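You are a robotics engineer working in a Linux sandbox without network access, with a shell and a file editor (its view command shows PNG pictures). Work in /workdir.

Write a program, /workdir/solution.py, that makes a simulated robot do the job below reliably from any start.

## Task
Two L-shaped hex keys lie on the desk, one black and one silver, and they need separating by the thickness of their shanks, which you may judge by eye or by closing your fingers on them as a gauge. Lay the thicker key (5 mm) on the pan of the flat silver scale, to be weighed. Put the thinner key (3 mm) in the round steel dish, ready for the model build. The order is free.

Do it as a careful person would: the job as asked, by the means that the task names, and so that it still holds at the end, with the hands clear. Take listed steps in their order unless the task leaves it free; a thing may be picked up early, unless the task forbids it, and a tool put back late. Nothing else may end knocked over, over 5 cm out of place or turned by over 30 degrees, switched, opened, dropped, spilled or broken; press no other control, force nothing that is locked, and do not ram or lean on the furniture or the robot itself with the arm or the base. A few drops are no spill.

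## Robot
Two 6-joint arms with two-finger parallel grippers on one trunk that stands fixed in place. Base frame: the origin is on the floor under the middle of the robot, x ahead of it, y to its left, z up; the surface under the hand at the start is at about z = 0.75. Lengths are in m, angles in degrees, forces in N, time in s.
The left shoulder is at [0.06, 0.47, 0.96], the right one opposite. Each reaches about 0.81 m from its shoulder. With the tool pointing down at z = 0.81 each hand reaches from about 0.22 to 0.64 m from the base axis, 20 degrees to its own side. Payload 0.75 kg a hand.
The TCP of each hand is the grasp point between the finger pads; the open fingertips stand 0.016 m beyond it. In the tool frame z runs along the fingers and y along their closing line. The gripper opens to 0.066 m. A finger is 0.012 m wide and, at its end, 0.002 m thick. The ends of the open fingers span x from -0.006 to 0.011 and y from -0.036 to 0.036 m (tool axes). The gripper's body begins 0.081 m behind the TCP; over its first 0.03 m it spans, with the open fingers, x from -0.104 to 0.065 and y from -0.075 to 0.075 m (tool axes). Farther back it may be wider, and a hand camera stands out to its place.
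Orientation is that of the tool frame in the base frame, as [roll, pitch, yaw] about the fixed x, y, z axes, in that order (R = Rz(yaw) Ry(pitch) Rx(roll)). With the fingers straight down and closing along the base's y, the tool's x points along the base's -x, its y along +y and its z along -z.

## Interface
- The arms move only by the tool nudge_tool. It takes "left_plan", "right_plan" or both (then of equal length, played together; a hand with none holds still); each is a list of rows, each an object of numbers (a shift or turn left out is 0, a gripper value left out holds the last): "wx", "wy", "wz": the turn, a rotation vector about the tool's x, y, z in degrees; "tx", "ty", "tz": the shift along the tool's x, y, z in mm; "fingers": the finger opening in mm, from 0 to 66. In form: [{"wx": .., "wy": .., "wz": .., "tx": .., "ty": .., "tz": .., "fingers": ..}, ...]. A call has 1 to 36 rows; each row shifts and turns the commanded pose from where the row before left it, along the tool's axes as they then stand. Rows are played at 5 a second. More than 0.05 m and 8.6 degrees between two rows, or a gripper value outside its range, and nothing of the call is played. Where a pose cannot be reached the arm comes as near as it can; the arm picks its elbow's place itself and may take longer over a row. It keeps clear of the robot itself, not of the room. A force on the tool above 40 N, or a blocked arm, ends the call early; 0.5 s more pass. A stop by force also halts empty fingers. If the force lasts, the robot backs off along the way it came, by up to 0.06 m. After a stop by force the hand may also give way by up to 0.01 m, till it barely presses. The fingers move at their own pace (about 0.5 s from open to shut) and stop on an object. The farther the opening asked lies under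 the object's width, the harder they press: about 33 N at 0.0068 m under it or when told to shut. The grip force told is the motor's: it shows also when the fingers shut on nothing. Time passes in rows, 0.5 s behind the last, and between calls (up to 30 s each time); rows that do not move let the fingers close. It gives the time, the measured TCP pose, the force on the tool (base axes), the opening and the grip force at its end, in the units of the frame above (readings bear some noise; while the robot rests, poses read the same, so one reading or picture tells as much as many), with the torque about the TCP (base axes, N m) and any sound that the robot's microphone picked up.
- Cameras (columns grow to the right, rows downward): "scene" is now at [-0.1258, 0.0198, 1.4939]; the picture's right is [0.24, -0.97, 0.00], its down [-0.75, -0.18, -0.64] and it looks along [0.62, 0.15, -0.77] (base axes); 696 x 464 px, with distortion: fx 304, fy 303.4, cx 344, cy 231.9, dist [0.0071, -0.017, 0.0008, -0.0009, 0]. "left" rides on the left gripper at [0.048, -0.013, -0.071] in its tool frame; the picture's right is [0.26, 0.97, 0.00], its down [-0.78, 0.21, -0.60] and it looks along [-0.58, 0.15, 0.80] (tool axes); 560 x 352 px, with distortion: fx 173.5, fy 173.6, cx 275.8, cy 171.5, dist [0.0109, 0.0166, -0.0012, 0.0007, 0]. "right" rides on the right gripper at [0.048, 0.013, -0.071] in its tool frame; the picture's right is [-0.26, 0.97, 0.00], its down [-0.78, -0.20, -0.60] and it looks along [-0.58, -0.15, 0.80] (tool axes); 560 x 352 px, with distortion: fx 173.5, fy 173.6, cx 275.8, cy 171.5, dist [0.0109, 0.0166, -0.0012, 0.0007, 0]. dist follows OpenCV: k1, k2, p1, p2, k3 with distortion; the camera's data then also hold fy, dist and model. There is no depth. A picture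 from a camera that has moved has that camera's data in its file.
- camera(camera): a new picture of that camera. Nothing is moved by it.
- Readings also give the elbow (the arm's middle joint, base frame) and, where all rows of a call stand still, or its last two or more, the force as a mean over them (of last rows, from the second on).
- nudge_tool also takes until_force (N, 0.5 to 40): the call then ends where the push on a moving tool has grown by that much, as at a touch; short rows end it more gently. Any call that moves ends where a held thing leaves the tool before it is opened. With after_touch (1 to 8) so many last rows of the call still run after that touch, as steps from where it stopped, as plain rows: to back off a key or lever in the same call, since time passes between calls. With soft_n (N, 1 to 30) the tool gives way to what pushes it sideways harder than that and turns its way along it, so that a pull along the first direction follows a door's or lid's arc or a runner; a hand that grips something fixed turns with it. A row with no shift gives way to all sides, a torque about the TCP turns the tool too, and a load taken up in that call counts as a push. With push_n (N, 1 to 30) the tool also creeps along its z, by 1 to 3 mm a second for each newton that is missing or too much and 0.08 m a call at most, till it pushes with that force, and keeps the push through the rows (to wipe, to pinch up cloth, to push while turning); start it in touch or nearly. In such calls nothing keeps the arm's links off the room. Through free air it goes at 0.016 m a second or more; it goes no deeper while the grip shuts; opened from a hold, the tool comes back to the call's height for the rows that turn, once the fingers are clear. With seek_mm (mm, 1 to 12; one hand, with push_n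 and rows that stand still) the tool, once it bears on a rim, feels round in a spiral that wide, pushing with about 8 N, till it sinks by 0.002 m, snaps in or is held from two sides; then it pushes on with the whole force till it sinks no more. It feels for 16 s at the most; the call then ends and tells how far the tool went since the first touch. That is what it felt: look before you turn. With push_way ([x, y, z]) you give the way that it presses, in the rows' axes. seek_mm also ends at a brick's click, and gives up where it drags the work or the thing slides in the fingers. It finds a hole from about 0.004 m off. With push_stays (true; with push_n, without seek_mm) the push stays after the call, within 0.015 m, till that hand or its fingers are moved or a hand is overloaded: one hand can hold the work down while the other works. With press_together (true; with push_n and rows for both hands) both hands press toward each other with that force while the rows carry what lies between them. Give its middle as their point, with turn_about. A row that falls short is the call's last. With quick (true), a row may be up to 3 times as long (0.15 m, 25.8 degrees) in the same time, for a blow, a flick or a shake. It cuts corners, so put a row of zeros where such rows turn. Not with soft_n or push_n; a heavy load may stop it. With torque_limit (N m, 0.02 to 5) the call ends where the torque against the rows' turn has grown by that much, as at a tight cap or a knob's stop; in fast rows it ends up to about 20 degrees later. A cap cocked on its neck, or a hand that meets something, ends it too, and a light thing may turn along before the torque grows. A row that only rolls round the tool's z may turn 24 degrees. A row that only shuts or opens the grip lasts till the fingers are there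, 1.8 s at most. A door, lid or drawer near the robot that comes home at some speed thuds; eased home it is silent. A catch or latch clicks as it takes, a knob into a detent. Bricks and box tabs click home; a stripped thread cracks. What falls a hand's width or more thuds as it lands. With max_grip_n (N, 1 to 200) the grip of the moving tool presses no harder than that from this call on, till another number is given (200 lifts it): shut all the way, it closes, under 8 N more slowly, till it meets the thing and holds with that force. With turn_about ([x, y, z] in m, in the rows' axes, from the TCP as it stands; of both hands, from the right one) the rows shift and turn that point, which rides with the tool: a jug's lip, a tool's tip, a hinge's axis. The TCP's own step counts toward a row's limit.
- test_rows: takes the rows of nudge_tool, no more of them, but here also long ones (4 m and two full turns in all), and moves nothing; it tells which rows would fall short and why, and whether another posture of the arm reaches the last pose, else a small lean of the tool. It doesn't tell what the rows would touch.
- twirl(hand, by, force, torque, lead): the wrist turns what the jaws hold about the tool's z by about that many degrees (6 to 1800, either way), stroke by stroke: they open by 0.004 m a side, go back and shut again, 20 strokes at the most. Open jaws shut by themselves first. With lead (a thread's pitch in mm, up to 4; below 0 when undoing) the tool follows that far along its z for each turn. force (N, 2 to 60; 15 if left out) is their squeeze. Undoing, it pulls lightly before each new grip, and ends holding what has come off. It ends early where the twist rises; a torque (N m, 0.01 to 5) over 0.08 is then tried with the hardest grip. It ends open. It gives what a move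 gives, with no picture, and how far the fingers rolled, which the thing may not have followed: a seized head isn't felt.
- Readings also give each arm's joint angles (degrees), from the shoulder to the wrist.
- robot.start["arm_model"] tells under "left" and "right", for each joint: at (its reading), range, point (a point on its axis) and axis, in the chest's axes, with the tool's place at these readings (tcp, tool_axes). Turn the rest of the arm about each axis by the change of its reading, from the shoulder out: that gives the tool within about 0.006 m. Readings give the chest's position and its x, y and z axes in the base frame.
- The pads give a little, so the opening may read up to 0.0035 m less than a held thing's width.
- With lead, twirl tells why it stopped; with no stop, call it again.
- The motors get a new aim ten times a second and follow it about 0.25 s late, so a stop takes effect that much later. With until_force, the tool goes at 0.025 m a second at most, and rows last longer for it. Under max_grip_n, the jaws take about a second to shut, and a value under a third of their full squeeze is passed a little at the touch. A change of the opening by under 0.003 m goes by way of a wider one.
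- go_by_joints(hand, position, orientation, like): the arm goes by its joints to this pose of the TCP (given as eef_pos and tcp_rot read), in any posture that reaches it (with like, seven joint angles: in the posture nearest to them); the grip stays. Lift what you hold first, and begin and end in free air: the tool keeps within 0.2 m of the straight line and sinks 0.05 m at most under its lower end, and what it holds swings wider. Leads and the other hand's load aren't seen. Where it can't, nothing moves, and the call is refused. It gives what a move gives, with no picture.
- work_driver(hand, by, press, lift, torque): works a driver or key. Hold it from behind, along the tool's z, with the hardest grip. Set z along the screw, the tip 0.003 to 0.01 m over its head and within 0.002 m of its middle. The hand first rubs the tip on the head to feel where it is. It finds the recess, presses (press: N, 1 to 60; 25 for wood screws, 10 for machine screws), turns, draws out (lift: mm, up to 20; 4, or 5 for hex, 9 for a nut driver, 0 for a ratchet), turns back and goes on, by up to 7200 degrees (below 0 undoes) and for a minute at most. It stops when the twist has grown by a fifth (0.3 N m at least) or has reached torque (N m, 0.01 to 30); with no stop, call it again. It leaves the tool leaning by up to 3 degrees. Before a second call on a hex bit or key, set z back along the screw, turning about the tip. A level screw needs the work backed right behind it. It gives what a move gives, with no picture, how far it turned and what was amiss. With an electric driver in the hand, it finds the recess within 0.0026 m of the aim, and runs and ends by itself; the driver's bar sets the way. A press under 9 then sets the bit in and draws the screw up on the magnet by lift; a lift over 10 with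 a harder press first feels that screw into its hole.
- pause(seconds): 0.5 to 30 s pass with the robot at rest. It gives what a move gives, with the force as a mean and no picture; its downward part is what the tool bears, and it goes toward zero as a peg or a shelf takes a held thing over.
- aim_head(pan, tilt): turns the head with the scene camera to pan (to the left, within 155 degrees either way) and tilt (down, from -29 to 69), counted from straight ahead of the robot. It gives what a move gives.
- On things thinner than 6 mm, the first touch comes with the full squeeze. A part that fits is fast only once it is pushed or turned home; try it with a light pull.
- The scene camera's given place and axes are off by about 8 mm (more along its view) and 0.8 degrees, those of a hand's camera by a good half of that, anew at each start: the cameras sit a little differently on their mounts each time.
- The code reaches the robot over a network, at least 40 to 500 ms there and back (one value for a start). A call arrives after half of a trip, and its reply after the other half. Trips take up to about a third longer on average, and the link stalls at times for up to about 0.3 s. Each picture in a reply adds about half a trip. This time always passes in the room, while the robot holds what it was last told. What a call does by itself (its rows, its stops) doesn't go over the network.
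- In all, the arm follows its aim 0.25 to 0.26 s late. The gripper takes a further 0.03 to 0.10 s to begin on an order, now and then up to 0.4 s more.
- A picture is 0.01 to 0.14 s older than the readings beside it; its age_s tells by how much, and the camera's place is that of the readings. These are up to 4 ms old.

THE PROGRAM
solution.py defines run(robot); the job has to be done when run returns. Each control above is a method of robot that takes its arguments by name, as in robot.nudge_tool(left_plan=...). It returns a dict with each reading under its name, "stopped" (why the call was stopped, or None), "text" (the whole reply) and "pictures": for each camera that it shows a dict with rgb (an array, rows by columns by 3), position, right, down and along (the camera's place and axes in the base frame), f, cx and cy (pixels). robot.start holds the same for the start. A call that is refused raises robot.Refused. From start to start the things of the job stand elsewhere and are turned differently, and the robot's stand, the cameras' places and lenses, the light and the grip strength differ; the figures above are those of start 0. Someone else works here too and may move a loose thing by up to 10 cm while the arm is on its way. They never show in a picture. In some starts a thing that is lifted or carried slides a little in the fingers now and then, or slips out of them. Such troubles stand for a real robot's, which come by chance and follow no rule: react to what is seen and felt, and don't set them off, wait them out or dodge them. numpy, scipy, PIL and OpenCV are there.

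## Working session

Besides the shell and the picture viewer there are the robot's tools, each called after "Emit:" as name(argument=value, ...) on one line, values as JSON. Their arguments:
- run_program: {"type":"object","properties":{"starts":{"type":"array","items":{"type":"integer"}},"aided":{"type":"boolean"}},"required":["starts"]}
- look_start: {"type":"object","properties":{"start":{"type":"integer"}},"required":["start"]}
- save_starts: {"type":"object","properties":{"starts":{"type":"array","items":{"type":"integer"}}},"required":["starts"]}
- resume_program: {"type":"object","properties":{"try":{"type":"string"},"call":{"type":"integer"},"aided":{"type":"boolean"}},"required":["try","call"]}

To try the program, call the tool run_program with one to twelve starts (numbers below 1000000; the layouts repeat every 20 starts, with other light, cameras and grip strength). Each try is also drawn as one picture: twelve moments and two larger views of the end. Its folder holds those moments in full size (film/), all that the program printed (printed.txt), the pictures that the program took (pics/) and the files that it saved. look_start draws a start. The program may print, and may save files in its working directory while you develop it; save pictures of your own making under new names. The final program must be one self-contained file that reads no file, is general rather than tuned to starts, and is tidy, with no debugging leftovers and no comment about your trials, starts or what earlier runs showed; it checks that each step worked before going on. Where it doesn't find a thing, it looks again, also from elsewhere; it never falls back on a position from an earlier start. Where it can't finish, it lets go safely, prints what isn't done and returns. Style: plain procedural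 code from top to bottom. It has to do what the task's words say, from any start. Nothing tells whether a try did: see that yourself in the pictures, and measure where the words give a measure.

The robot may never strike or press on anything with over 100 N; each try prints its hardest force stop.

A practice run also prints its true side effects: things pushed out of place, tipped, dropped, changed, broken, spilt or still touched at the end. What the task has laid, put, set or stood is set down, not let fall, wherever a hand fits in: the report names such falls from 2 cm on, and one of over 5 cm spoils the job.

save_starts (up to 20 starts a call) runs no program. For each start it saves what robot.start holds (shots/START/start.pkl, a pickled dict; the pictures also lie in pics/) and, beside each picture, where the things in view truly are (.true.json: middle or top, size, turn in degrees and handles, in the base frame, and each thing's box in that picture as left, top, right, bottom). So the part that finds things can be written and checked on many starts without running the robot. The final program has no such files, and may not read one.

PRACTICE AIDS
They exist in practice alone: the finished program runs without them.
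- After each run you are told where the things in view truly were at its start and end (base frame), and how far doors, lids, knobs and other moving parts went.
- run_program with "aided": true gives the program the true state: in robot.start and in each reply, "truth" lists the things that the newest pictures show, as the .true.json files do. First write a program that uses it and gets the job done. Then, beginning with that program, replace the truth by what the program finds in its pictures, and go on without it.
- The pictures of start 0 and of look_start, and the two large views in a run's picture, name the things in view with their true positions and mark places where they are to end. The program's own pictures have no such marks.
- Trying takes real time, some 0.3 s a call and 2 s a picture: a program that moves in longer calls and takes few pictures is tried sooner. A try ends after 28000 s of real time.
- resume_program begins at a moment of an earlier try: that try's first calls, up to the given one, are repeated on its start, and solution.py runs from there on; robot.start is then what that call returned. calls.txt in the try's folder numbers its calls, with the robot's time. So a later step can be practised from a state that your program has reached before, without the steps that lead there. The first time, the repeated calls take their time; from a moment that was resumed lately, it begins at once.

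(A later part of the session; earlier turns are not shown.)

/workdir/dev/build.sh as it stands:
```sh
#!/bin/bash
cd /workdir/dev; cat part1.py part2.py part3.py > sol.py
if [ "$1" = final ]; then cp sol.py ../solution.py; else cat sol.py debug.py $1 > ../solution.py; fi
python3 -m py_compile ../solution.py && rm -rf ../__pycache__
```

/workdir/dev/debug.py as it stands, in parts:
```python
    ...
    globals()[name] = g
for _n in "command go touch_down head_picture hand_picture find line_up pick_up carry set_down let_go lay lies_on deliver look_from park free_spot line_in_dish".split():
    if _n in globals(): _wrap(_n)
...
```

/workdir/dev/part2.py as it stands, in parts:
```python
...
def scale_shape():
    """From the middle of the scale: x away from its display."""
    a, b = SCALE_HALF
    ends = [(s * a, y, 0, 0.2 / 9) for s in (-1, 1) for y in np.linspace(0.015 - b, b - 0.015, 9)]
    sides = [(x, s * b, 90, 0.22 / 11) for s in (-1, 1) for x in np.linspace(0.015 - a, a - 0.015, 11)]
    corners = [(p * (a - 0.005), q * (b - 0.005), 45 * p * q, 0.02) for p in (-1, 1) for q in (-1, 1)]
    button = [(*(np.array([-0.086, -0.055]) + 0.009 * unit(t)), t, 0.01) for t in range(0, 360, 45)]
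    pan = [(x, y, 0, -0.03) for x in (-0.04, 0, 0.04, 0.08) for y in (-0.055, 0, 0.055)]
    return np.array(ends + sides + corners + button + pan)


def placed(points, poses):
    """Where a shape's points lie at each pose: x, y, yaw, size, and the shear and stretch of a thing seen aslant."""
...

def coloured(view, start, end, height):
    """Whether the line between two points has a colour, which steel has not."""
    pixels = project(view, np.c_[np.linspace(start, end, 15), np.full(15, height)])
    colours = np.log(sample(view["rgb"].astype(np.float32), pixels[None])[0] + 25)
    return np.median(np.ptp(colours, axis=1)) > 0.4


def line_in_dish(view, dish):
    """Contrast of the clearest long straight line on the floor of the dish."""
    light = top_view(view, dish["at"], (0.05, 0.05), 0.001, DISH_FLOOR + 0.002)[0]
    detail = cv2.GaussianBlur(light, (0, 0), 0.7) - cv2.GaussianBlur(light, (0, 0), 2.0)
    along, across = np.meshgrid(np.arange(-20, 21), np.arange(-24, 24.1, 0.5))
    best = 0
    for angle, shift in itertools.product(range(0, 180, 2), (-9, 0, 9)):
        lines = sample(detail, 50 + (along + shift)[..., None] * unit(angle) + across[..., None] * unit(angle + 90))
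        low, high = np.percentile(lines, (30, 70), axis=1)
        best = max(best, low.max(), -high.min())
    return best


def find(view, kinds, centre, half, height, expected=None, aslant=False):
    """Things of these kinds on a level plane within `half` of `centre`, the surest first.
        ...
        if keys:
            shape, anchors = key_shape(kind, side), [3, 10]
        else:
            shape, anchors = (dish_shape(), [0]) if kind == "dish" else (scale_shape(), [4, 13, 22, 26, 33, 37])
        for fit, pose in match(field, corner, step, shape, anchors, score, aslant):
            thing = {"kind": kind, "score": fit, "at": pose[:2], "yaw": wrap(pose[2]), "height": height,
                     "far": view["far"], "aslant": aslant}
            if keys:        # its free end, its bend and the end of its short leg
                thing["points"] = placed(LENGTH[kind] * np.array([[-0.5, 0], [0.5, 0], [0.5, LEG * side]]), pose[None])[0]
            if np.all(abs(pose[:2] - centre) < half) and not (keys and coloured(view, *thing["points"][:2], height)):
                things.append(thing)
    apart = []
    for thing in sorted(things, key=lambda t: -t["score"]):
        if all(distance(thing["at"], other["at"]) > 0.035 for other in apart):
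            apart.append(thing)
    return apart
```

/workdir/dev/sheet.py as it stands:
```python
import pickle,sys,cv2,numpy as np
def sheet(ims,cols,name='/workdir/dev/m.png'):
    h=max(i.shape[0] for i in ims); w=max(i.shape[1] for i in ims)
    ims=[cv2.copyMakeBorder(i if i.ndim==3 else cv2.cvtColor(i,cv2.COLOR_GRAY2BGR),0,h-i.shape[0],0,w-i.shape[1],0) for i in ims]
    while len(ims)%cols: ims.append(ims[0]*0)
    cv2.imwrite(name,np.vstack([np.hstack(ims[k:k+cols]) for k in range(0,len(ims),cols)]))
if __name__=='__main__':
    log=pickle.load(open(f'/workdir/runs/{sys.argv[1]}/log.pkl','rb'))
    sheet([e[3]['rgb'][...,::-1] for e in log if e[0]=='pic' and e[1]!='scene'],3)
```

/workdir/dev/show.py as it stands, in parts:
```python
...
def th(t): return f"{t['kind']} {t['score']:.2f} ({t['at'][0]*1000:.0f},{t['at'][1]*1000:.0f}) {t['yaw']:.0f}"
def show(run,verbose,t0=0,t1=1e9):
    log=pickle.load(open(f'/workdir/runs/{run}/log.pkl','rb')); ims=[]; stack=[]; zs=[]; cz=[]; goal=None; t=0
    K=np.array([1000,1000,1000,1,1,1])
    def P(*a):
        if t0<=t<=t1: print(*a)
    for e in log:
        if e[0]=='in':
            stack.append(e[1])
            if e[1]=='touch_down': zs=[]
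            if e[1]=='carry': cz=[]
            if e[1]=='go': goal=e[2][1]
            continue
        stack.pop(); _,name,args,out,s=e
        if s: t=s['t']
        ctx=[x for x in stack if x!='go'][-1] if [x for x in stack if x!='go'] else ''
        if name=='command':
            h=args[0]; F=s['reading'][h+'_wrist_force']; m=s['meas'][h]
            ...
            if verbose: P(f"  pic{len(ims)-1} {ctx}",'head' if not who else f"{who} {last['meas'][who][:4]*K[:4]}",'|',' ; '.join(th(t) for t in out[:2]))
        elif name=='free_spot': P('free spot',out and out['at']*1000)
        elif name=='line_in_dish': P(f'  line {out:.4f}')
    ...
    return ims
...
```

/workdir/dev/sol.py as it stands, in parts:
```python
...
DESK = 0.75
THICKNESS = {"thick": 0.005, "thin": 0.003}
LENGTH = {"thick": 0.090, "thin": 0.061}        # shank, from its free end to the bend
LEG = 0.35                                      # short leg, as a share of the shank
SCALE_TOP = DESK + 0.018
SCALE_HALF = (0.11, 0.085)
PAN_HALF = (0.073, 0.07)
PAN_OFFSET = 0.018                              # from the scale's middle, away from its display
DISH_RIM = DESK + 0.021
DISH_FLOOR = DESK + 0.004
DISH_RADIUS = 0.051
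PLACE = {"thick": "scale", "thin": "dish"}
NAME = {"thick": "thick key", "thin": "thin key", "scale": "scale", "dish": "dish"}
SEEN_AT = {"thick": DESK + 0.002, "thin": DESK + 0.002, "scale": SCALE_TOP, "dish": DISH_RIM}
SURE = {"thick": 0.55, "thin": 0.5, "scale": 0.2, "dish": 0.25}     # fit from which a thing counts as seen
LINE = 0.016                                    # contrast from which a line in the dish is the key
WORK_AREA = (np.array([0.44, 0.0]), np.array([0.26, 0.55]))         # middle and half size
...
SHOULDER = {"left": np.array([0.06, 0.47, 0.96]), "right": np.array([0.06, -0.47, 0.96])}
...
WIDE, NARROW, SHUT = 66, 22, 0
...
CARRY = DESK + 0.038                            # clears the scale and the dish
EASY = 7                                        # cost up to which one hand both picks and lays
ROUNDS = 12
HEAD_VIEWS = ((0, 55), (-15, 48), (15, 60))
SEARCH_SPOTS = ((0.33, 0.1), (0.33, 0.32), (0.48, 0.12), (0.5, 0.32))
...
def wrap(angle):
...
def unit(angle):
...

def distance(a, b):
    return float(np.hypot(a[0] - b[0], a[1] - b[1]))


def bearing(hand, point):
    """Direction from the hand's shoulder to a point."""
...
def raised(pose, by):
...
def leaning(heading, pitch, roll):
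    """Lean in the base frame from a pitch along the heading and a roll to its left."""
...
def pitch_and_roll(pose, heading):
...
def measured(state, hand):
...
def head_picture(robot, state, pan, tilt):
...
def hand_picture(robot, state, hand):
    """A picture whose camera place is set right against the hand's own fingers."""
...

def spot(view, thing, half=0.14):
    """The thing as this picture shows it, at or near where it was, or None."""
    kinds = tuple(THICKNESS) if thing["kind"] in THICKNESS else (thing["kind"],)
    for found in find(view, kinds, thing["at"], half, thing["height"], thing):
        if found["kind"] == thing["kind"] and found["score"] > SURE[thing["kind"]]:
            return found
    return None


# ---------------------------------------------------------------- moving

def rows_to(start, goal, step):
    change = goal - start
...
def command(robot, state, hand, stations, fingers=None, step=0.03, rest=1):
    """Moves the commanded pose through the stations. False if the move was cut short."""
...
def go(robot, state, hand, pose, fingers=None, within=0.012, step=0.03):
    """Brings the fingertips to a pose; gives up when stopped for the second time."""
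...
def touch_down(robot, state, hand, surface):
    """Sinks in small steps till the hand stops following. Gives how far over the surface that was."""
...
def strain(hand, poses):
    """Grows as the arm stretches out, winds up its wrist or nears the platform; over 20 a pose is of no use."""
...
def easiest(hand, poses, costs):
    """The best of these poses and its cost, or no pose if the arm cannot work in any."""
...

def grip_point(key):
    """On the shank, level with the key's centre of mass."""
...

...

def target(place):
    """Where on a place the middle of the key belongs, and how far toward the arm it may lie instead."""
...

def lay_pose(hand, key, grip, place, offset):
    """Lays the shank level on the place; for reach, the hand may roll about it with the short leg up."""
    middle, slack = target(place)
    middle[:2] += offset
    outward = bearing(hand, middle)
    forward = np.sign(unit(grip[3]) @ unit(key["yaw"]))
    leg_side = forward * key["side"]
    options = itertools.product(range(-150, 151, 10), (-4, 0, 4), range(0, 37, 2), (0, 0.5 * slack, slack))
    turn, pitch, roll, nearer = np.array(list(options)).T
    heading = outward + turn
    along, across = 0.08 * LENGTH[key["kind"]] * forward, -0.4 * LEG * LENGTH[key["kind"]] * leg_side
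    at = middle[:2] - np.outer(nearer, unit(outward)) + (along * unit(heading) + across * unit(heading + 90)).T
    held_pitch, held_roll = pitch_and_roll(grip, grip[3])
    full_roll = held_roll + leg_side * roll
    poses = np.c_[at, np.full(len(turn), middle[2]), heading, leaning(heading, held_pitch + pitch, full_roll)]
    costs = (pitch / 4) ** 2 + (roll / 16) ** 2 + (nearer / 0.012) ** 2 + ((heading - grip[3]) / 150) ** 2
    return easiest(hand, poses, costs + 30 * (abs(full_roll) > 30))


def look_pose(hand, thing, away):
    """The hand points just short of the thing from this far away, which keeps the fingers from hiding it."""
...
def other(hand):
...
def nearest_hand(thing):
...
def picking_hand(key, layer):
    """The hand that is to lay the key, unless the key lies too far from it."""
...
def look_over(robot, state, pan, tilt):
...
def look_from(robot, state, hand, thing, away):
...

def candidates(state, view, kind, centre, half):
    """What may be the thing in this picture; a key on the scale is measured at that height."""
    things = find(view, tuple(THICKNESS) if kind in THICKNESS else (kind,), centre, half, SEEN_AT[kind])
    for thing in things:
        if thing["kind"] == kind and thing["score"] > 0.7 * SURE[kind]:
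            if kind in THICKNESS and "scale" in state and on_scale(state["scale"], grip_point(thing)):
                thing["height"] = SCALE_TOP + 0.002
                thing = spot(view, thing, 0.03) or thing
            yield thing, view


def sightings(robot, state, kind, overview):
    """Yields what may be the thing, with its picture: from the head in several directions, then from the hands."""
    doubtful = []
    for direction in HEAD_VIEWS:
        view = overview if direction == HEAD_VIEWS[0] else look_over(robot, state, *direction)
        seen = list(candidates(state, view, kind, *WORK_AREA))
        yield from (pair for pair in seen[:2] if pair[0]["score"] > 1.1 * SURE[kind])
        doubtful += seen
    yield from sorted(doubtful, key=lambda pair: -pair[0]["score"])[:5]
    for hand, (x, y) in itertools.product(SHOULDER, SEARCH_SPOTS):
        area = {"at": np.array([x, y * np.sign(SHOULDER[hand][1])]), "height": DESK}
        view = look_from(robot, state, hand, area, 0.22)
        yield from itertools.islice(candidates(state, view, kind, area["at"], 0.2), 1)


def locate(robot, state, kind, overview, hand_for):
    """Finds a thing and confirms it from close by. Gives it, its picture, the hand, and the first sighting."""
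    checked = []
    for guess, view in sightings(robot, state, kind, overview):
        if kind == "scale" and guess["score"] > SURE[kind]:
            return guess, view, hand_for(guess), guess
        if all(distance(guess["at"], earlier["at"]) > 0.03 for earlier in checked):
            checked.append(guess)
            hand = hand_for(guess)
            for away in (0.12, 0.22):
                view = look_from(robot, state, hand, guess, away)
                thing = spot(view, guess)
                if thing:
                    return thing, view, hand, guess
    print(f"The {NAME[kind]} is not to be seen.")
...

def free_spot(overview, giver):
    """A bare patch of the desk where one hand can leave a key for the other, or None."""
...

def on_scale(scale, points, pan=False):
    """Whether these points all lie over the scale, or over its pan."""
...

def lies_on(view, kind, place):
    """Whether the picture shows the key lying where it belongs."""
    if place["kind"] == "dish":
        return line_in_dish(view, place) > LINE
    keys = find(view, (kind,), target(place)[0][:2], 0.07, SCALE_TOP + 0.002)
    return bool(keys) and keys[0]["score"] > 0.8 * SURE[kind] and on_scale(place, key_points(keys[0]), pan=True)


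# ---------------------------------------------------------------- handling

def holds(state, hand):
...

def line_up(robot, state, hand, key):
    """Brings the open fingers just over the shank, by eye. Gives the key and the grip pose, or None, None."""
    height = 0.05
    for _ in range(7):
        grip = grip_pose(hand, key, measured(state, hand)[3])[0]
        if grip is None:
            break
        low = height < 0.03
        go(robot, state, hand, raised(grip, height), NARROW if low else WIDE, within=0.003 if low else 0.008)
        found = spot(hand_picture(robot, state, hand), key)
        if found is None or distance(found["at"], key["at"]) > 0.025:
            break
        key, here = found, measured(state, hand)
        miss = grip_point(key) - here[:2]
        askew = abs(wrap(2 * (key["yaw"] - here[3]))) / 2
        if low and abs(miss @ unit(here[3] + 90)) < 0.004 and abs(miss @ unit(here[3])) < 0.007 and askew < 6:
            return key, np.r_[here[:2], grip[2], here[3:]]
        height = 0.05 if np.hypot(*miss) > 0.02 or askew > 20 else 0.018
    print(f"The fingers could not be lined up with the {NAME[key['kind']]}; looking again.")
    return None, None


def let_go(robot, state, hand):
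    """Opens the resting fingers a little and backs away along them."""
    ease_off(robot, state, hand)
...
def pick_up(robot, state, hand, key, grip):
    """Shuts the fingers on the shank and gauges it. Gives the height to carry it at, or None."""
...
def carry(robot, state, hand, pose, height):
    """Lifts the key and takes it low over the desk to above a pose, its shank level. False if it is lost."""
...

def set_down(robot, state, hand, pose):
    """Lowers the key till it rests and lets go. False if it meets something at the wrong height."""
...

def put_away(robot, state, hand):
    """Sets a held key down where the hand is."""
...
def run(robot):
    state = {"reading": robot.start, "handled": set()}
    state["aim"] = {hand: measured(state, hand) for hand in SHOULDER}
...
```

```bash
cd /workdir/dev; python3 - <<'EOF'
def rep(s, a, b, new):
    i=s.index(a); j=s.index(b, i) if b else len(s)
    return s[:i]+new+s[j:]
s=open('part1.py').read()
s=s.replace('''LEG = 0.35                                      # short leg, as a share of the shank
''','''LEG = 0.35                                      # short leg, as a share of the shank
HOLDS = ((0, 0.58), (0, 0.38), (0, 0.78), (0, 0.16), (1, 0.7))      # shank or leg and how far along, best first
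''')
s=s.replace('''DISH_RIM = ''','''BUTTON = np.array([-0.086, -0.055])             # the scale's tare button, from the scale's middle
DISH_RIM = ''',1)
s=s.replace('''EASY = 7 ''','''ROOM = 0.012                                    # enough between the fingers and an edge
EASY = 7 ''',1)
s=s.replace('''def distance(a, b):''','''def level_axes(angle):
    return np.array([unit(angle), unit(angle + 90)])


def distance(a, b):''',1)
open('part1.py','w').write(s)

s=open('part2.py').read()
s=rep(s,"def coloured(","def line_in_dish","")
s=s.replace(''' and not (keys and coloured(view, *thing["points"][:2], height))''','')
s=s.replace("np.array([-0.086, -0.055]) + 0.009","BUTTON + 0.009")
s=s.replace('''                thing["points"] = placed(LENGTH[kind] * np.array([[-0.5, 0], [0.5, 0], [0.5, LEG * side]]), pose[None])[0]
''','''                corners = LENGTH[kind] * np.array([[-0.5, 0], [0.5, 0], [0.5, LEG * side]])
                thing["points"] = placed(corners, pose[None])[0].astype(float)
''')
open('part2.py','w').write(s)

s=open('part3.py').read()
s=rep(s,"def spot(","# ---------------------------------------------------------------- moving",'''def spot(view, thing, half=0.14):
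    """The thing as this picture shows it, or None. For a key that has not moved, a poorer fit will do."""
    kind = thing["kind"]
    kinds = tuple(THICKNESS) if kind in THICKNESS else (kind,)
    for found in find(view, kinds, thing["at"], half, thing["height"], thing, thing["aslant"]):
        unmoved = kind in THICKNESS and distance(found["at"], thing["at"]) < 0.025
        if found["kind"] == kind and found["score"] > SURE[kind] * (0.85 if unmoved else 1):
            return {**thing, **found}
    return None


''')
s=rep(s,"def grip_point(","def target(",'''def grip_line(key):
    """Where the key is to be held, and the way that it runs there."""
    part, share = key["hold"]
    start, end = key["points"][part:part + 2]
    return start + share * (end - start), np.degrees(np.arctan2(end[1] - start[1], end[0] - start[0]))


def outside(place, points):
    """How far these points lie outside the outline of the scale or the dish."""
    if place["kind"] == "dish":
        return np.linalg.norm(points - place["at"], axis=1) - DISH_RADIUS
    return np.max(abs((points - place["at"]) @ level_axes(place["yaw"]).T) - SCALE_HALF, axis=1)


def finger_room(state, key):
    """How far the open fingertips stay from the edges of the scale and the dish, and from the button."""
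    at, yaw = grip_line(key)
    tips = at + np.array(list(itertools.product((-0.007, 0.007), (-0.015, 0, 0.015)))) @ level_axes(yaw)
    room = ROOM
    for place in state["places"].values():
        gaps = outside(place, tips)
        room = min(room, max(gaps.min(), -gaps.max()))
        if place["kind"] == "scale":
            button = place["at"] + BUTTON @ level_axes(place["yaw"])
            room = min(room, 3 * (np.linalg.norm(tips - button, axis=1).min() - 0.016))
    return room


def with_hold(state, key):
    """The key with a hold that leaves the fingers room and has not just failed, and a safe height to hover at."""
    options = [dict(key, hold=hold) for hold in HOLDS]
    rooms = np.array([finger_room(state, option) for option in options])
    failures = [sum(distance(grip_line(option)[0], at) < 0.01 for at in state["tried"]) for option in options]
    best = options[np.argmax(rooms - 0.002 * np.arange(len(HOLDS)) - 0.015 * np.array(failures))]
    return dict(best, hover=max(key["height"] + 0.016, DISH_RIM + 0.012 if rooms.min() < ROOM else 0))


def grip_pose(hand, key, present=None):
    """Fingers across the key, as upright as the reach allows and not far from the present heading."""
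    flip, pitch, roll = np.array(list(itertools.product((0, 180), range(-24, 25, 3), range(-14, 15, 2)))).T
    at, yaw = grip_line(key)
    heading = bearing(hand, at) + wrap(yaw + flip - bearing(hand, at))
    poses = np.c_[np.tile([*at, key["height"] - 0.002], (len(flip), 1)), heading, leaning(heading, pitch, roll)]
    turning = 0 if present is None else ((heading - present) / 400) ** 2
    return easiest(hand, poses, (pitch / 12) ** 2 + (roll / 5) ** 2 + turning)


''')
s=rep(s,"def lay_pose(","def look_pose(",'''def lay_pose(hand, key, grip, place, offset):
    """Lays the held part level on the place; for reach, the hand may roll about it with the other part up."""
    middle, slack = target(place)
    middle[:2] += offset * place["far"]
    outward = bearing(hand, middle)
    along, across = level_axes(grip[3]) @ ([0.5, 0.1, 0.4] @ key["points"] - grip_line(key)[0])
    options = itertools.product(range(-150, 151, 10), (-4, 0, 4), range(0, 37, 2), (0, 0.5 * slack, slack))
    turn, pitch, roll, nearer = np.array(list(options)).T
    heading = outward + turn
    at = middle[:2] - np.outer(nearer, unit(outward)) - (along * unit(heading) + across * unit(heading + 90)).T
    held_pitch, held_roll = pitch_and_roll(grip, grip[3])
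    full_roll = held_roll + np.sign(across) * roll
    poses = np.c_[at, np.full(len(turn), middle[2]), heading, leaning(heading, held_pitch + pitch, full_roll)]
    lifted = roll * max(abs(across) / 0.013, 1)
    costs = (pitch / 4) ** 2 + (lifted / 16) ** 2 + (nearer / 0.012) ** 2 + ((heading - grip[3]) / 150) ** 2
    return easiest(hand, poses, costs + 30 * (abs(full_roll) > 30))


''')
s=rep(s,"def candidates(","def free_spot(",'''def candidates(state, view, kind, centre, half):
    """What may be the thing in this picture; a key that lies on the scale is measured at that height."""
    kinds = tuple(THICKNESS) if kind in THICKNESS else (kind,)
    for thing in find(view, kinds, centre, half, SEEN_AT[kind], aslant=kind in state["left_at"]):
        if thing["kind"] == kind and thing["score"] > 0.7 * SURE[kind]:
            if kind in THICKNESS and "scale" in state["places"]:
                share = np.clip(0.5 - outside(state["places"]["scale"], thing["points"]) / 0.02, 0, 1).mean()
                if share > 0:
                    thing["height"] += share * (SCALE_TOP - DESK)
                    thing = spot(view, thing, 0.03) or thing
            yield (with_hold(state, thing) if kind in THICKNESS else thing), view


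def sightings(robot, state, kind, overview):
    """Yields what may be the thing, with its picture: from the head in several directions, then from the hands."""
    def from_above(at):
        area = {"at": np.array(at), "height": DESK}
        view = look_from(robot, state, nearest_hand(area), area, 0.2)
        return itertools.islice(candidates(state, view, kind, area["at"], 0.18), 1)

    doubtful = []
    for direction in HEAD_VIEWS:
        view = overview if direction == HEAD_VIEWS[0] else look_over(robot, state, *direction)
        seen = list(candidates(state, view, kind, *WORK_AREA))
        yield from (pair for pair in seen[:2] if pair[0]["score"] > 1.1 * SURE[kind])
        doubtful += seen
    if kind in state["left_at"]:
        yield from from_above(state["left_at"][kind])
    yield from sorted(doubtful, key=lambda pair: -pair[0]["score"])[:5]
    for side, (x, y) in itertools.product((1, -1), SEARCH_SPOTS):
        yield from from_above((x, side * y))


def locate(robot, state, kind, overview, hand_for):
    """Finds a thing and confirms it from close by. Gives it, its picture, the hand, and the first sighting."""
    checked = []
    for guess, view in sightings(robot, state, kind, overview):
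        if kind == "scale" and guess["score"] > SURE[kind]:
            return guess, view, hand_for(guess), guess
        if all(distance(guess["at"], earlier["at"]) > 0.03 or guess["score"] > earlier["score"] + 0.1
               for earlier in checked):
            checked.append(guess)
            hand = hand_for(guess)
            for away in (0.12, 0.22):
                view = look_from(robot, state, hand, guess, away)
                thing = spot(view, guess)
                if thing and thing["score"] + guess["score"] > 2.2 * SURE[kind]:
                    return thing, view, hand, guess
    print(f"The {NAME[kind]} is not to be seen.")
    return None, None, None, None


''')
s=rep(s,"def on_scale(","# ---------------------------------------------------------------- handling",'''def lies_on(view, kind, place):
    """Whether the picture shows the key lying where it belongs."""
    if place["kind"] == "dish":
        return line_in_dish(view, place) > LINE
    middle = target(place)[0][:2]
    return any(key["score"] > SURE[kind] and np.all(abs((key["points"] - middle) @ level_axes(place["yaw"]).T) < PAN_HALF)
               for key in find(view, (kind,), middle, 0.07, SCALE_TOP + 0.002))


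''')
s=rep(s,"def line_up(","def let_go(",'''def line_up(robot, state, hand, key):
    """Brings the open fingers just over the key, by eye. Gives the key and the grip pose, or None, None."""
    low = False
    for _ in range(7):
        grip = grip_pose(hand, key, measured(state, hand)[3])[0]
        if grip is None:
            break
        above = raised(grip, key["hover"] - grip[2] if low else 0.05)
        go(robot, state, hand, above, NARROW if low else WIDE, within=0.003 if low else 0.008)
        found = spot(hand_picture(robot, state, hand), key)
        if found is None or distance(found["at"], key["at"]) > 0.025:
            break
        key, here = found, measured(state, hand)
        at, yaw = grip_line(key)
        along, across = abs(level_axes(here[3]) @ (at - here[:2]))
        askew = abs(wrap(2 * (yaw - here[3]))) / 2
        if low and across < 0.004 and along < 0.007 and askew < 6:
            return key, np.r_[here[:2], grip[2], here[3:]]
        low = np.hypot(along, across) < 0.02 and askew < 20
    print(f"The fingers could not be lined up with the {NAME[key['kind']]}; looking again.")
    return None, None


''')
s=rep(s,"def set_down(","def put_away(",'''def set_down(robot, state, hand, pose, highest):
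    """Lowers the key till it rests and lets go. False if it meets something at the wrong height."""
    go(robot, state, hand, raised(pose, 0.018), within=0.004)
    if holds(state, hand) and not -0.014 < touch_down(robot, state, hand, pose[2]) < highest and holds(state, hand):
        return False
    let_go(robot, state, hand)
    return True


def lay(robot, state, hand, key, grip, height, place, offset):
    """Carries the key over the place, looks whether that has moved, and sets it down. False if it did not."""
    for _ in range(3):
        pose = lay_pose(hand, key, grip, place, offset)[0]
        if pose is None or not carry(robot, state, hand, pose, height):
            return False
        found = None
        if place["kind"] != "desk":
            view = head_picture(robot, state, *HEAD_VIEWS[0]) if place["far"] else hand_picture(robot, state, hand)
            found = spot(view, place)
        shift, place = (found or place)["at"] - place["at"], found or place
        if np.hypot(*shift) < 0.015:
            highest = 0.014 if place["kind"] == "dish" else 0.022
            return set_down(robot, state, hand, pose + [*shift, 0, 0, 0, 0], highest)
    return False


def deliver(robot, state, kind):
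    """True if the key lies on its place. If not, one go at taking it there, or to where that can be done from."""
    overview = look_over(robot, state, *HEAD_VIEWS[0])
    place, view, layer, first_seen = locate(robot, state, PLACE[kind], overview, nearest_hand)
    if place is None:
        return False
    state["places"][place["kind"]] = first_seen
    if kind in state["left_at"] and lies_on(view, kind, place):
        return True

    key, _, hand, first_seen = locate(robot, state, kind, overview, lambda seen: picking_hand(seen, layer))
    if key is None:
        return False
    if place["kind"] == "dish" and outside(place, key["points"]).max() < 0:
        return True
    if hand == layer and picking_hand(key, layer) != layer:
        hand = other(layer)
        key = spot(look_from(robot, state, hand, key, 0.12), key) or key
    state["tried"].append(grip_line(first_seen)[0])
    key, grip = line_up(robot, state, hand, key)
    if key is None:
        return False

    # Head and hand place the key a little differently; the same then holds for a place that the head saw.
    offset = (key["at"] - first_seen["at"]) * first_seen["far"]
    if hand != layer or lay_pose(hand, key, grip, place, offset)[0] is None:
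        place = free_spot(overview, hand)
    if np.hypot(*offset) > 0.05 or place is None or lay_pose(hand, key, grip, place, offset)[0] is None:
        return False
    height = pick_up(robot, state, hand, key, grip)
    if height is not None:
        state["tried"].clear()
        laid = lay(robot, state, hand, key, grip, height, place, offset)
        if not laid and holds(state, hand) and carry(robot, state, hand, grip, height):
            put_away(robot, state, hand)
        state["left_at"][kind] = measured(state, hand)[:2]
    return False


''')
s=s.replace('''state = {"reading": robot.start, "handled": set()}''','''state = {"reading": robot.start, "places": {}, "left_at": {}, "tried": []}''')
open('part3.py','w').write(s)
s=open('debug.py').read()
s=s.replace("free_spot line_in_dish","free_spot line_in_dish with_hold")
open('debug.py','w').write(s)
s=open('show.py').read()
s=s.replace("        elif name=='free_spot'","        elif name=='with_hold':\n            if out['score']>0.55 and (out['hold']!=(0,0.58) or out['hover']>0.769): P(f\"  hold {th(out)} {out['hold']} height {out['height']*1000-750:.0f} hover {out['hover']*1000-750:.0f}\")\n        elif name=='free_spot'")
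open('show.py','w').write(s)
EOF
cat > drop.py <<'EOF'

# ---- development harness: leaves a key in awkward places, then lets the program deal with it
_deliver, _lay, _lies_on = deliver, lay, lies_on
_H = {"pending": None, "n": 0, "goes": 0, "rng": None}
_KIND, _AT, _COUNT = "thick", "scale", 4
def lies_on(view, kind, place):
    return False if _H["pending"] else _lies_on(view, kind, place)
def lay(robot, state, hand, key, grip, height, place, offset):
    if not _H["pending"] or place["kind"] == "desk":
        return _lay(robot, state, hand, key, grip, height, place, offset)
    rng, edge = _H["rng"], state["places"][_AT]
    for _ in range(500):
        out = rng.uniform(0.0, 0.03) * (0.6 if _KIND == "thin" else 1) * (1 if _AT == "scale" else rng.choice([1, -1]))
        at = edge["at"] + rng.uniform(-0.16, 0.16, (4000, 2))
        at = at[np.argmin(abs(outside(edge, at) - out) + (at[:, 0] > edge["at"][0] + 0.02))] + offset
        heading = bearing(hand, at) + rng.uniform(-110, 110)
        if rng.random() < 0.4 and _AT == "scale":
            heading = edge["yaw"] + 90 * round((heading - edge["yaw"]) / 90) + rng.uniform(-12, 12)
        pose = np.r_[at, DESK, heading, 0, 0]
        if strain(hand, pose[None])[0] < 1.5: break
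    if carry(robot, state, hand, pose, height):
        command(robot, state, hand, [], 20, rest=3)
    print(f"HARNESS drop {_H['n']} at {(at*1000).round()} out {out*1000:.0f} heading {heading:.0f} t={state['reading']['time_s']}")
    _H["pending"], _H["goes"] = None, 0
    return False
def run(robot):
    state = {"reading": robot.start, "places": {}, "left_at": {}, "tried": []}
    state["aim"] = {hand: measured(state, hand) for hand in SHOULDER}
    state["lags"] = {hand: {"up": 1.6, "down": -0.4} for hand in SHOULDER}
    state["mount"] = {hand: (np.zeros(3), 0.3) for hand in SHOULDER}
    _H["rng"] = np.random.default_rng(int(1e5 * abs(robot.start["left_eef_pos"][0] + robot.start["right_eef_pos"][2])))
    try:
        if _AT == "dish":
            state["places"]["dish"] = locate(robot, state, "dish", look_over(robot, state, *HEAD_VIEWS[0]), nearest_hand)[3]
        for _H["n"] in range(_COUNT):
            _H["pending"] = True
            for _ in range(4):
                if _H["pending"]: deliver(robot, state, _KIND)
            for goes in range(7):
                if deliver(robot, state, _KIND): break
            else:
                print("HARNESS stuck"); break
            print(f"HARNESS recovered in {goes} goes t={state['reading']['time_s']}")
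    finally:
        _pk.dump(_LOG, open("log.pkl", "wb"))
EOF
./build.sh drop.py; python3 -m pyflakes sol.py 2>&1 | head; grep -n "grip_point\|on_scale\|key_points\|handled\|\"side\"" sol.py
```

```text
python3.13: No module named pyflakes
```

Emit:
run_program(starts=[52,46,49], aided=true)

```text
start 52: the program ran to its end; ended at 381 s after 296 calls; force stops 0; side effects: none; picture: runs/011_start52/film.png
truly, at the start (base frame, m): 5 mm black hex key middle [0.351, 0.061, 0.752], turned -172.0 degrees; parts scale pan top [0.558, 0.12, 0.768], turned -90.0 degrees; 3 mm silver hex key middle [0.417, -0.22, 0.751], turned -114.0 degrees; steel parts dish middle [0.523, -0.139, 0.76], turned 117.0 degrees; parts scale tare button middle [0.454, 0.065, 0.769], slid to -0.0 (shut 0.0, open 0.002); parts scale middle [0.54, 0.12, 0.759], turned -90.0 degrees
truly, at the end (base frame, m): 5 mm black hex key middle [0.557, 0.108, 0.77], turned -153.0 degrees; parts scale pan top [0.558, 0.108, 0.768], turned -88.0 degrees; 3 mm silver hex key middle [0.417, -0.22, 0.751], turned -114.0 degrees; steel parts dish middle [0.523, -0.139, 0.76], turned 117.0 degrees; hub carrier middle [0.568, -0.414, 0.766], turned -70.0 degrees; hub carrier middle [0.567, -0.462, 0.766], turned -120.0 degrees; model shock absorber middle [0.567, -0.515, 0.757], turned -90.0 degrees; model shock absorber middle [0.566, -0.55, 0.757], turned -90.0 degrees; small screwdriver middle [0.636, 0.364, 0.758], turned 7.0 degrees; shock absorber rod middle [0.592, -0.55, 0.757], slid to -0.0 (shut 0.0, open 0.011); steel washer middle [0.517, -0.167, 0.755], turned 117.0 degrees; drive shaft middle [0.628, -0.34, 0.753], turned -94.0 degrees; instruction sheet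 middle [0.385, 0.75, 0.75], its own corners [[0.273, 0.813, 0.75], [0.288, 0.665, 0.75], [0.497, 0.687, 0.75], [0.482, 0.834, 0.75]], 100% lying open; steel washer middle [0.537, -0.161, 0.755], turned 157.0 degrees; drive shaft middle [0.65, -0.34, 0.753], turned -84.0 degrees; tester knob middle [0.67, -0.495, 0.782], turned to 45.0 degrees (shut 0.0, open 135.0)
truly, parts that move: parts scale tare button slides from 0 (shut) to 2 (open) mm: -0 at the start, -0 to -0 on the way, -0 at the end; shock absorber rod slides from 0 (shut) to 11 (open) mm: -0 at the start, -0 to -0 on the way, -0 at the end; tester switch slides from 0 (shut) to 10 (open) mm: 0 at the start, 0 to 0 on the way, 0 at the end; tester knob turns from 0 (shut) to 135 (open) degrees: 45 at the start, 45 to 45 on the way, 45 at the end; right suspension arm turns from 0 (shut) to 22 (open) degrees: -0 at the start, -0 to -0 on the way, -0 at the end; crown gear turns from 0 (shut) to 360 (open) degrees: -0 at the start, -0 to -0 on the way, -0 at the end; pinion shaft turns from 0 (shut) to 360 (open) degrees: -0 at the start, -0 to -0 on the way, -0 at the end; left suspension arm turns from 0 (shut) to 22 (open) degrees: -0 at the start, -0 to -0 on the way, -0 at the end
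The fingers gauge 4.8 mm: this is the thick key.
HARNESS drop 0 at [426.  26.] out 8 heading -95 t=37.6
The fingers gauge 4.5 mm: this is the thick key.
HARNESS recovered in 1 goes t=100.2
The fingers gauge 4.8 mm: this is the thick key.
HARNESS drop 1 at [426. 221.] out 20 heading 82 t=133.0
The fingers gauge 4.8 mm: this is the thick key.
HARNESS recovered in 1 goes t=190.4
The fingers gauge 4.8 mm: this is the thick key.
HARNESS drop 2 at [437. 207.] out 6 heading -6 t=225.3
The fingers gauge 4.5 mm: this is the thick key.
HARNESS recovered in 1 goes t=294.3
The fingers gauge 4.8 mm: this is the thick key.
HARNESS drop 3 at [404.  50.] out 15 heading -85 t=326.1
The fingers gauge 4.8 mm: this is the thick key.
HARNESS recovered in 1 goes t=381.1

start 46: the program ran to its end; ended at 406 s after 318 calls; force stops 0; side effects: none; picture: runs/011_start46/film.png
truly, at the start (base frame, m): 5 mm black hex key middle [0.33, -0.026, 0.752], turned -99.0 degrees; parts scale pan top [0.508, 0.07, 0.768], turned -90.0 degrees; 3 mm silver hex key middle [0.376, -0.181, 0.751], turned 71.0 degrees; steel parts dish middle [0.504, -0.169, 0.76], turned -109.0 degrees; parts scale tare button middle [0.404, 0.015, 0.769], slid to -0.0 (shut 0.0, open 0.002); parts scale middle [0.49, 0.07, 0.759], turned -90.0 degrees; drive shaft middle [0.578, -0.39, 0.753], turned -94.0 degrees; hub carrier middle [0.518, -0.464, 0.766], turned -70.0 degrees; drive shaft middle [0.6, -0.39, 0.753], turned -84.0 degrees; gearbox cover middle [0.688, -0.182, 0.761], turned 176.0 degrees; hub carrier middle [0.517, -0.512, 0.766], turned -120.0 degrees; model rear wing middle [0.69, -0.4, 0.781], turned -6.0 degrees
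truly, at the end (base frame, m): 5 mm black hex key middle [0.497, 0.055, 0.77], turned -174.0 degrees; parts scale pan top [0.508, 0.07, 0.768], turned -90.0 degrees; 3 mm silver hex key middle [0.376, -0.181, 0.751], turned 71.0 degrees; steel parts dish middle [0.504, -0.169, 0.76], turned -109.0 degrees; hub carrier middle [0.518, -0.464, 0.766], turned -70.0 degrees; hub carrier middle [0.517, -0.512, 0.766], turned -120.0 degrees; model shock absorber middle [0.516, -0.565, 0.757], turned -90.0 degrees; small screwdriver middle [0.585, 0.314, 0.758], turned 7.0 degrees; drive shaft middle [0.578, -0.39, 0.753], turned -94.0 degrees; model shock absorber middle [0.516, -0.6, 0.757], turned -90.0 degrees; instruction sheet middle [0.335, 0.7, 0.75], its own corners [[0.223, 0.763, 0.75], [0.238, 0.615, 0.75], [0.447, 0.637, 0.75], [0.432, 0.784, 0.75]], 100% lying open; drive shaft middle [0.6, -0.39, 0.753], turned -84.0 degrees; art brush middle [0.6, 0.458, 0.755], turned -1.0 degrees; art brush middle [0.615, 0.43, 0.755], turned 2.0 degrees; tester knob middle [0.62, -0.545, 0.782], turned to 45.0 degrees (shut 0.0, open 135.0); servo tester middle [0.631, -0.545, 0.763], turned -90.0 degrees
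truly, parts that move: parts scale tare button slides from 0 (shut) to 2 (open) mm: -0 at the start, -0 to -0 on the way, -0 at the end; tester knob turns from 0 (shut) to 135 (open) degrees: 45 at the start, 45 to 45 on the way, 45 at the end; right suspension arm turns from 0 (shut) to 22 (open) degrees: -0 at the start, -0 to -0 on the way, -0 at the end; crown gear turns from 0 (shut) to 360 (open) degrees: -0 at the start, -0 to -0 on the way, -0 at the end; pinion shaft turns from 0 (shut) to 360 (open) degrees: -0 at the start, -0 to -0 on the way, -0 at the end
The fingers gauge 4.6 mm: this is the thick key.
The key slipped from the fingers.
HARNESS drop 0 at [362. 179.] out 25 heading -48 t=30.5
The fingers gauge 4.6 mm: this is the thick key.
HARNESS recovered in 1 goes t=94.6
The fingers gauge 4.6 mm: this is the thick key.
HARNESS drop 1 at [374. 181.] out 25 heading 42 t=132.4
The fingers gauge 4.6 mm: this is the thick key.
The key slipped from the fingers.
The fingers gauge 4.9 mm: this is the thick key.
HARNESS recovered in 2 goes t=225.6
The fingers gauge 4.6 mm: this is the thick key.
HARNESS drop 2 at [375.  92.] out 4 heading -106 t=258.2
The fingers gauge 4.6 mm: this is the thick key.
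HARNESS recovered in 1 goes t=316.4
The fingers gauge 4.6 mm: this is the thick key.
HARNESS drop 3 at [365.  27.] out 13 heading -91 t=349.7
The fingers gauge 4.6 mm: this is the thick key.
HARNESS recovered in 1 goes t=405.6

start 49: the program ran to its end; ended at 455 s after 343 calls; force stops 0; side effects: hex key doesn't lie flat; picture: runs/011_start49/film.png
truly, at the start (base frame, m): 5 mm black hex key middle [0.316, 0.273, 0.752], turned -46.0 degrees; parts scale pan top [0.508, 0.17, 0.768], turned -90.0 degrees; 3 mm silver hex key middle [0.419, 0.004, 0.751], turned 13.0 degrees; steel parts dish middle [0.482, -0.082, 0.76], turned -67.0 degrees; parts scale tare button middle [0.404, 0.115, 0.769], slid to -0.0 (shut 0.0, open 0.002); parts scale middle [0.49, 0.17, 0.759], turned -90.0 degrees; small screwdriver middle [0.585, 0.414, 0.758], turned 7.0 degrees
truly, at the end (base frame, m): 5 mm black hex key middle [0.438, 0.045, 0.762], turned -118.0 degrees; parts scale pan top [0.508, 0.17, 0.768], turned -90.0 degrees; 3 mm silver hex key middle [0.419, -0.003, 0.751], turned 9.0 degrees; steel parts dish middle [0.482, -0.082, 0.76], turned -67.0 degrees; parts scale tare button middle [0.404, 0.115, 0.769], slid to -0.0 (shut 0.0, open 0.002); steel washer middle [0.469, -0.059, 0.755], turned -27.0 degrees; parts scale middle [0.49, 0.17, 0.759], turned -90.0 degrees; gearbox cover middle [0.688, -0.082, 0.761], turned 176.0 degrees; hub carrier middle [0.517, -0.411, 0.766], turned -120.0 degrees; hub carrier middle [0.518, -0.364, 0.766], turned -70.0 degrees; model shock absorber middle [0.517, -0.465, 0.757], turned -90.0 degrees; model shock absorber middle [0.517, -0.5, 0.757], turned -90.0 degrees; drive shaft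 middle [0.578, -0.29, 0.753], turned -94.0 degrees; drive shaft middle [0.6, -0.29, 0.753], turned -84.0 degrees; tester knob middle [0.62, -0.445, 0.782], turned to 45.0 degrees (shut 0.0, open 135.0); right suspension arm middle [0.792, 0.119, 0.779], turned to -0.0 degrees (shut 0.0, open 22.0)
truly, parts that move: parts scale tare button slides from 0 (shut) to 2 (open) mm: -0 at the start, -0 to -0 on the way, -0 at the end; shock absorber rod slides from 0 (shut) to 11 (open) mm: -0 at the start, -0 to -0 on the way, -0 at the end; tester switch slides from 0 (shut) to 10 (open) mm: 0 at the start, 0 to 0 on the way, 0 at the end; tester knob turns from 0 (shut) to 135 (open) degrees: 45 at the start, 45 to 45 on the way, 45 at the end; right suspension arm turns from 0 (shut) to 22 (open) degrees: -0 at the start, -0 to -0 on the way, -0 at the end; crown gear turns from 0 (shut) to 360 (open) degrees: -0 at the start, -0 to -0 on the way, -0 at the end; pinion shaft turns from 0 (shut) to 360 (open) degrees: -0 at the start, -0 to -0 on the way, -0 at the end
The fingers could not be lined up with the thick key; looking again.
The fingers gauge 4.8 mm: this is the thick key.
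HARNESS drop 0 at [423. 281.] out 28 heading -69 t=45.4
The fingers gauge 4.8 mm: this is the thick key.
HARNESS recovered in 1 goes t=104.4
The fingers gauge 4.8 mm: this is the thick key.
HARNESS drop 1 at [360. 268.] out 17 heading 63 t=138.4
The fingers gauge 4.8 mm: this is the thick key.
HARNESS recovered in 1 goes t=195.4
The fingers gauge 4.8 mm: this is the thick key.
HARNESS drop 2 at [388.  64.] out 22 heading 58 t=232.5
No good grip on the thick key.
The fingers could not be lined up with the thick key; looking again.
The fingers could not be lined up with the thick key; looking again.
No good grip on the thick key.
No good grip on the thick key.
No good grip on the thick key.
The fingers could not be lined up with the thick key; looking again.
HARNESS stuck
```

```bash
cd /workdir/dev; python3 show.py 011_start49 1 - 232 460 | grep -v "scale 0\|lies_on" | cut -c1-170
```

```text
deliver thick False t=232.5
  pic27 deliver head | thick 0.80 (437,59) -118 ; thin 0.56 (430,-2) -166
  pic27 deliver head | thick 0.84 (432,59) -118
  hold thick 0.84 (432,59) -118 (0, 0.58) height 8 hover 33
  pic28 deliver left [421.9  70.1 871.6 -47.4] | thick 0.80 (422,61) -107 ; thick 0.42 (472,91) -173
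  pic29 line_up left [ 419.    56.8  802.2 -106.5] | thick 0.76 (419,60) -106 ; thick 0.48 (502,93) 6
  pic30 line_up left [ 418.9   53.6  785.4 -105.9] | thick 0.79 (419,60) -105 ; thin 0.40 (436,10) 155
  touch -5.7: 752.4/5 750.1/6 750.1/9 750.1/12 F [-3.0, 3.7, 14.1] pose [ 418.7   53.6  750.1 -105.9    0.2    0.1]
 pick_up left False t=271.5 w=12.8
deliver thick False t=271.5
  pic31 deliver head | thick 0.79 (436,58) -119 ; thin 0.57 (430,-3) -168
  pic31 deliver head | thick 0.84 (432,58) -118
  hold thick 0.84 (432,58) -118 (0, 0.78) height 8 hover 33
  pic32 deliver left [424.4  68.8 876.6 -47.4] | thick 0.79 (422,60) -108 ; thick 0.42 (476,94) -178
  pic33 line_up left [ 414.3   40.8  804.4 -106.9] | thick 0.77 (418,59) -107 ; thin 0.42 (458,91) -170
  pic34 line_up left [ 410.4   37.6  782.8 -106.6] | thin 0.71 (417,54) -109 ; thick 0.34 (377,93) -11
deliver thick False t=292.7
  pic35 deliver head | thick 0.79 (437,58) -118 ; thin 0.57 (430,-3) -168
  pic35 deliver head | thick 0.84 (432,57) -119
  hold thick 0.84 (432,57) -119 (0, 0.38) height 8 hover 33
  pic36 deliver left [424.   68.9 878.9 -47.4] | thick 0.79 (423,61) -109 ; thin 0.39 (428,3) -163
  pic37 line_up left [ 426.6   68.8  810.9 -108.8] | thick 0.75 (421,60) -107 ; thick 0.41 (526,94) 6
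  pic38 line_up left [ 423.3   69.5  781.6 -106.2] | thin 0.79 (420,53) -108 ; thick 0.45 (504,92) 5
deliver thick False t=312.3
  pic39 deliver head | thick 0.79 (437,58) -119 ; thin 0.57 (430,-3) -167
  pic39 deliver head | thick 0.83 (432,58) -119
  hold thick 0.83 (432,58) -119 (1, 0.7) height 8 hover 33
  pic40 deliver left [424.4  69.6 875.3 -47.1] | thick 0.79 (423,61) -109 ; thick 0.45 (475,93) -177
  pic41 line_up left [428.1  16.7 802.6 -22.1] | thick 0.77 (421,65) -108 ; thin 0.44 (461,93) -171
  pic42 line_up left [425.9   9.7 782.8 -26.1] | thick 0.71 (421,63) -109 ; thin 0.56 (464,94) -178
  pic43 line_up left [424.    9.7 782.9 -12.5] | thick 0.71 (421,65) -109 ; thin 0.44 (465,94) -180
  pic44 line_up left [423.5   9.  783.7 -20.8] | thick 0.69 (420,60) -112 ; thin 0.53 (462,94) -178
  touch -4.3: 753.7/5 751.8/6 751.6/8 751.5/11 F [-14.3, 17.9, 11.9] pose [425.3   8.1 751.5 -20.9   5.3  -4. ]
 pick_up left False t=355.9 w=13.1
deliver thick False t=355.9
  pic45 deliver head | thick 0.78 (442,56) -125 ; thin 0.69 (429,-10) -171
  pic45 deliver head | thick 0.83 (438,56) -125
  hold thick 0.83 (438,56) -125 (0, 0.58) height 7 hover 33
  pic46 deliver left [426.9  70.5 876.3 -46.8] | thick 0.84 (429,58) -114 ; thin 0.42 (428,-5) -168
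  pic47 line_up left [ 426.4   52.9  806.6 -113.2] | thick 0.85 (425,57) -111 ; thin 0.45 (487,92) 5
  pic48 line_up left [ 423.4   51.9  783.5 -110.9] | thick 0.85 (426,58) -113 ; thin 0.45 (438,6) 151
  touch -4.6: 752.7/5 750.6/6 750.1/8 750.1/11 F [-1.3, 1.1, 12.8] pose [ 423.5   51.6  750.1 -111.     0.1    0.4]
 pick_up left False t=393.6 w=12.8
deliver thick False t=393.6
  pic49 deliver head | thick 0.77 (443,56) -124 ; thin 0.69 (429,-10) -171
  pic49 deliver head | thick 0.81 (439,56) -124
  hold thick 0.81 (439,56) -124 (0, 0.38) height 7 hover 33
  pic50 deliver left [426.6  71.5 875.2 -47. ] | thick 0.83 (428,57) -114 ; thin 0.43 (428,-5) -167
  pic51 line_up left [ 431.8   67.8  806.8 -113.3] | thick 0.82 (427,57) -113 ; thick 0.44 (525,94) 6
  pic52 line_up left [ 432.2   66.6  783.6 -112.9] | thick 0.86 (427,56) -113 ; thin 0.47 (441,7) 158
  touch -4.9: 753.2/6 750.0/5 750.0/8 749.9/11 F [-5.8, 5.3, 13.7] pose [ 431.5   67.   749.9 -112.9   -0.     0.2]
 pick_up left False t=432.5 w=12.5
deliver thick False t=432.5
  pic53 deliver head | thick 0.78 (442,56) -125 ; thin 0.68 (429,-10) -171
  pic53 deliver head | thick 0.82 (439,56) -125
  hold thick 0.82 (439,56) -125 (0, 0.78) height 7 hover 33
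  pic54 deliver left [426.3  71.3 873.4 -47. ] | thick 0.84 (428,57) -114 ; thin 0.47 (428,-5) -166
  pic55 line_up left [ 417.3   40.2  800.5 -113.6] | thick 0.80 (424,58) -113 ; thin 0.42 (437,4) 154
  pic56 line_up left [ 414.6   35.1  783.4 -113.3] | thin 0.79 (420,49) -115 ; thin 0.38 (425,-6) -167
deliver thick False t=454.3
```

```bash
cd /workdir/dev; python3 show.py 011_start49 0 28,30,34,38,44,48 >/dev/null; python3 - <<'EOF'
import pickle,numpy as np
log=pickle.load(open('/workdir/runs/011_start49/log.pkl','rb')); stack=[]
for e in log:
    if e[0]=='in': stack.append(e[1]); continue
    stack.pop(); _,name,args,out,s=e
    if name=='command' and 'pick_up' in stack and 'touch_down' not in stack and 'let_go' not in stack and s['t']>232:
        r=s['reading']; print(s['t'],args[2:] , (s['meas']['left'][:3]*1000).round(1), r['left_gripper_width'], r['left_gripper_force'], r['left_wrist_force'])
EOF
```

```text
262.6 [] [418.6  53.5 750.1] 0.023 1.8 [-3.6, 5.5, 4.0]
264.1 [9] [420.   52.2 749.8] 0.0102 1.7 [11.3, -12.8, 3.2]
265.1 [] [419.8  52.3 749.9] 0.0099 0.5 [-2.3, 4.0, 10.0]
266.9 [0] [418.8  52.6 750. ] 0.0038 32.8 [-6.7, 8.1, 10.6]
347.1 [] [425.6   7.7 751.9] 0.0218 0.0 [-13.4, 16.6, 0.5]
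348.5 [9] [425.8   7.5 752.3] 0.0093 0.1 [-9.6, 14.1, -0.1]
349.5 [] [425.6   8.  750.4] 0.0093 0.3 [-16.1, 20.3, 8.5]
351.4 [0] [426.1   8.8 750.3] 0.0038 32.8 [0.6, -0.3, 9.5]
384.7 [] [423.5  51.5 750.1] 0.0227 2.2 [-1.3, 1.5, 1.5]
386.1 [9] [424.   50.9 750. ] 0.0099 1.3 [14.0, -15.5, 3.3]
387.2 [] [424.  51. 750.] 0.0096 1.4 [7.3, -8.6, 9.7]
389.2 [0] [423.   51.5 749.8] 0.0029 33.0 [4.5, -6.3, 10.0]
423.6 [] [431.7  66.8 749.9] 0.023 4.0 [1.1, -0.7, 3.0]
425.0 [9] [432.4  66.  749.9] 0.0083 0.1 [5.5, -5.4, -0.1]
426.1 [] [432.6  66.  749.9] 0.0086 0.3 [-10.5, 12.9, 6.9]
427.9 [0] [431.7  66.6 750.1] 0.0026 32.9 [-8.9, 9.8, 9.9]
```

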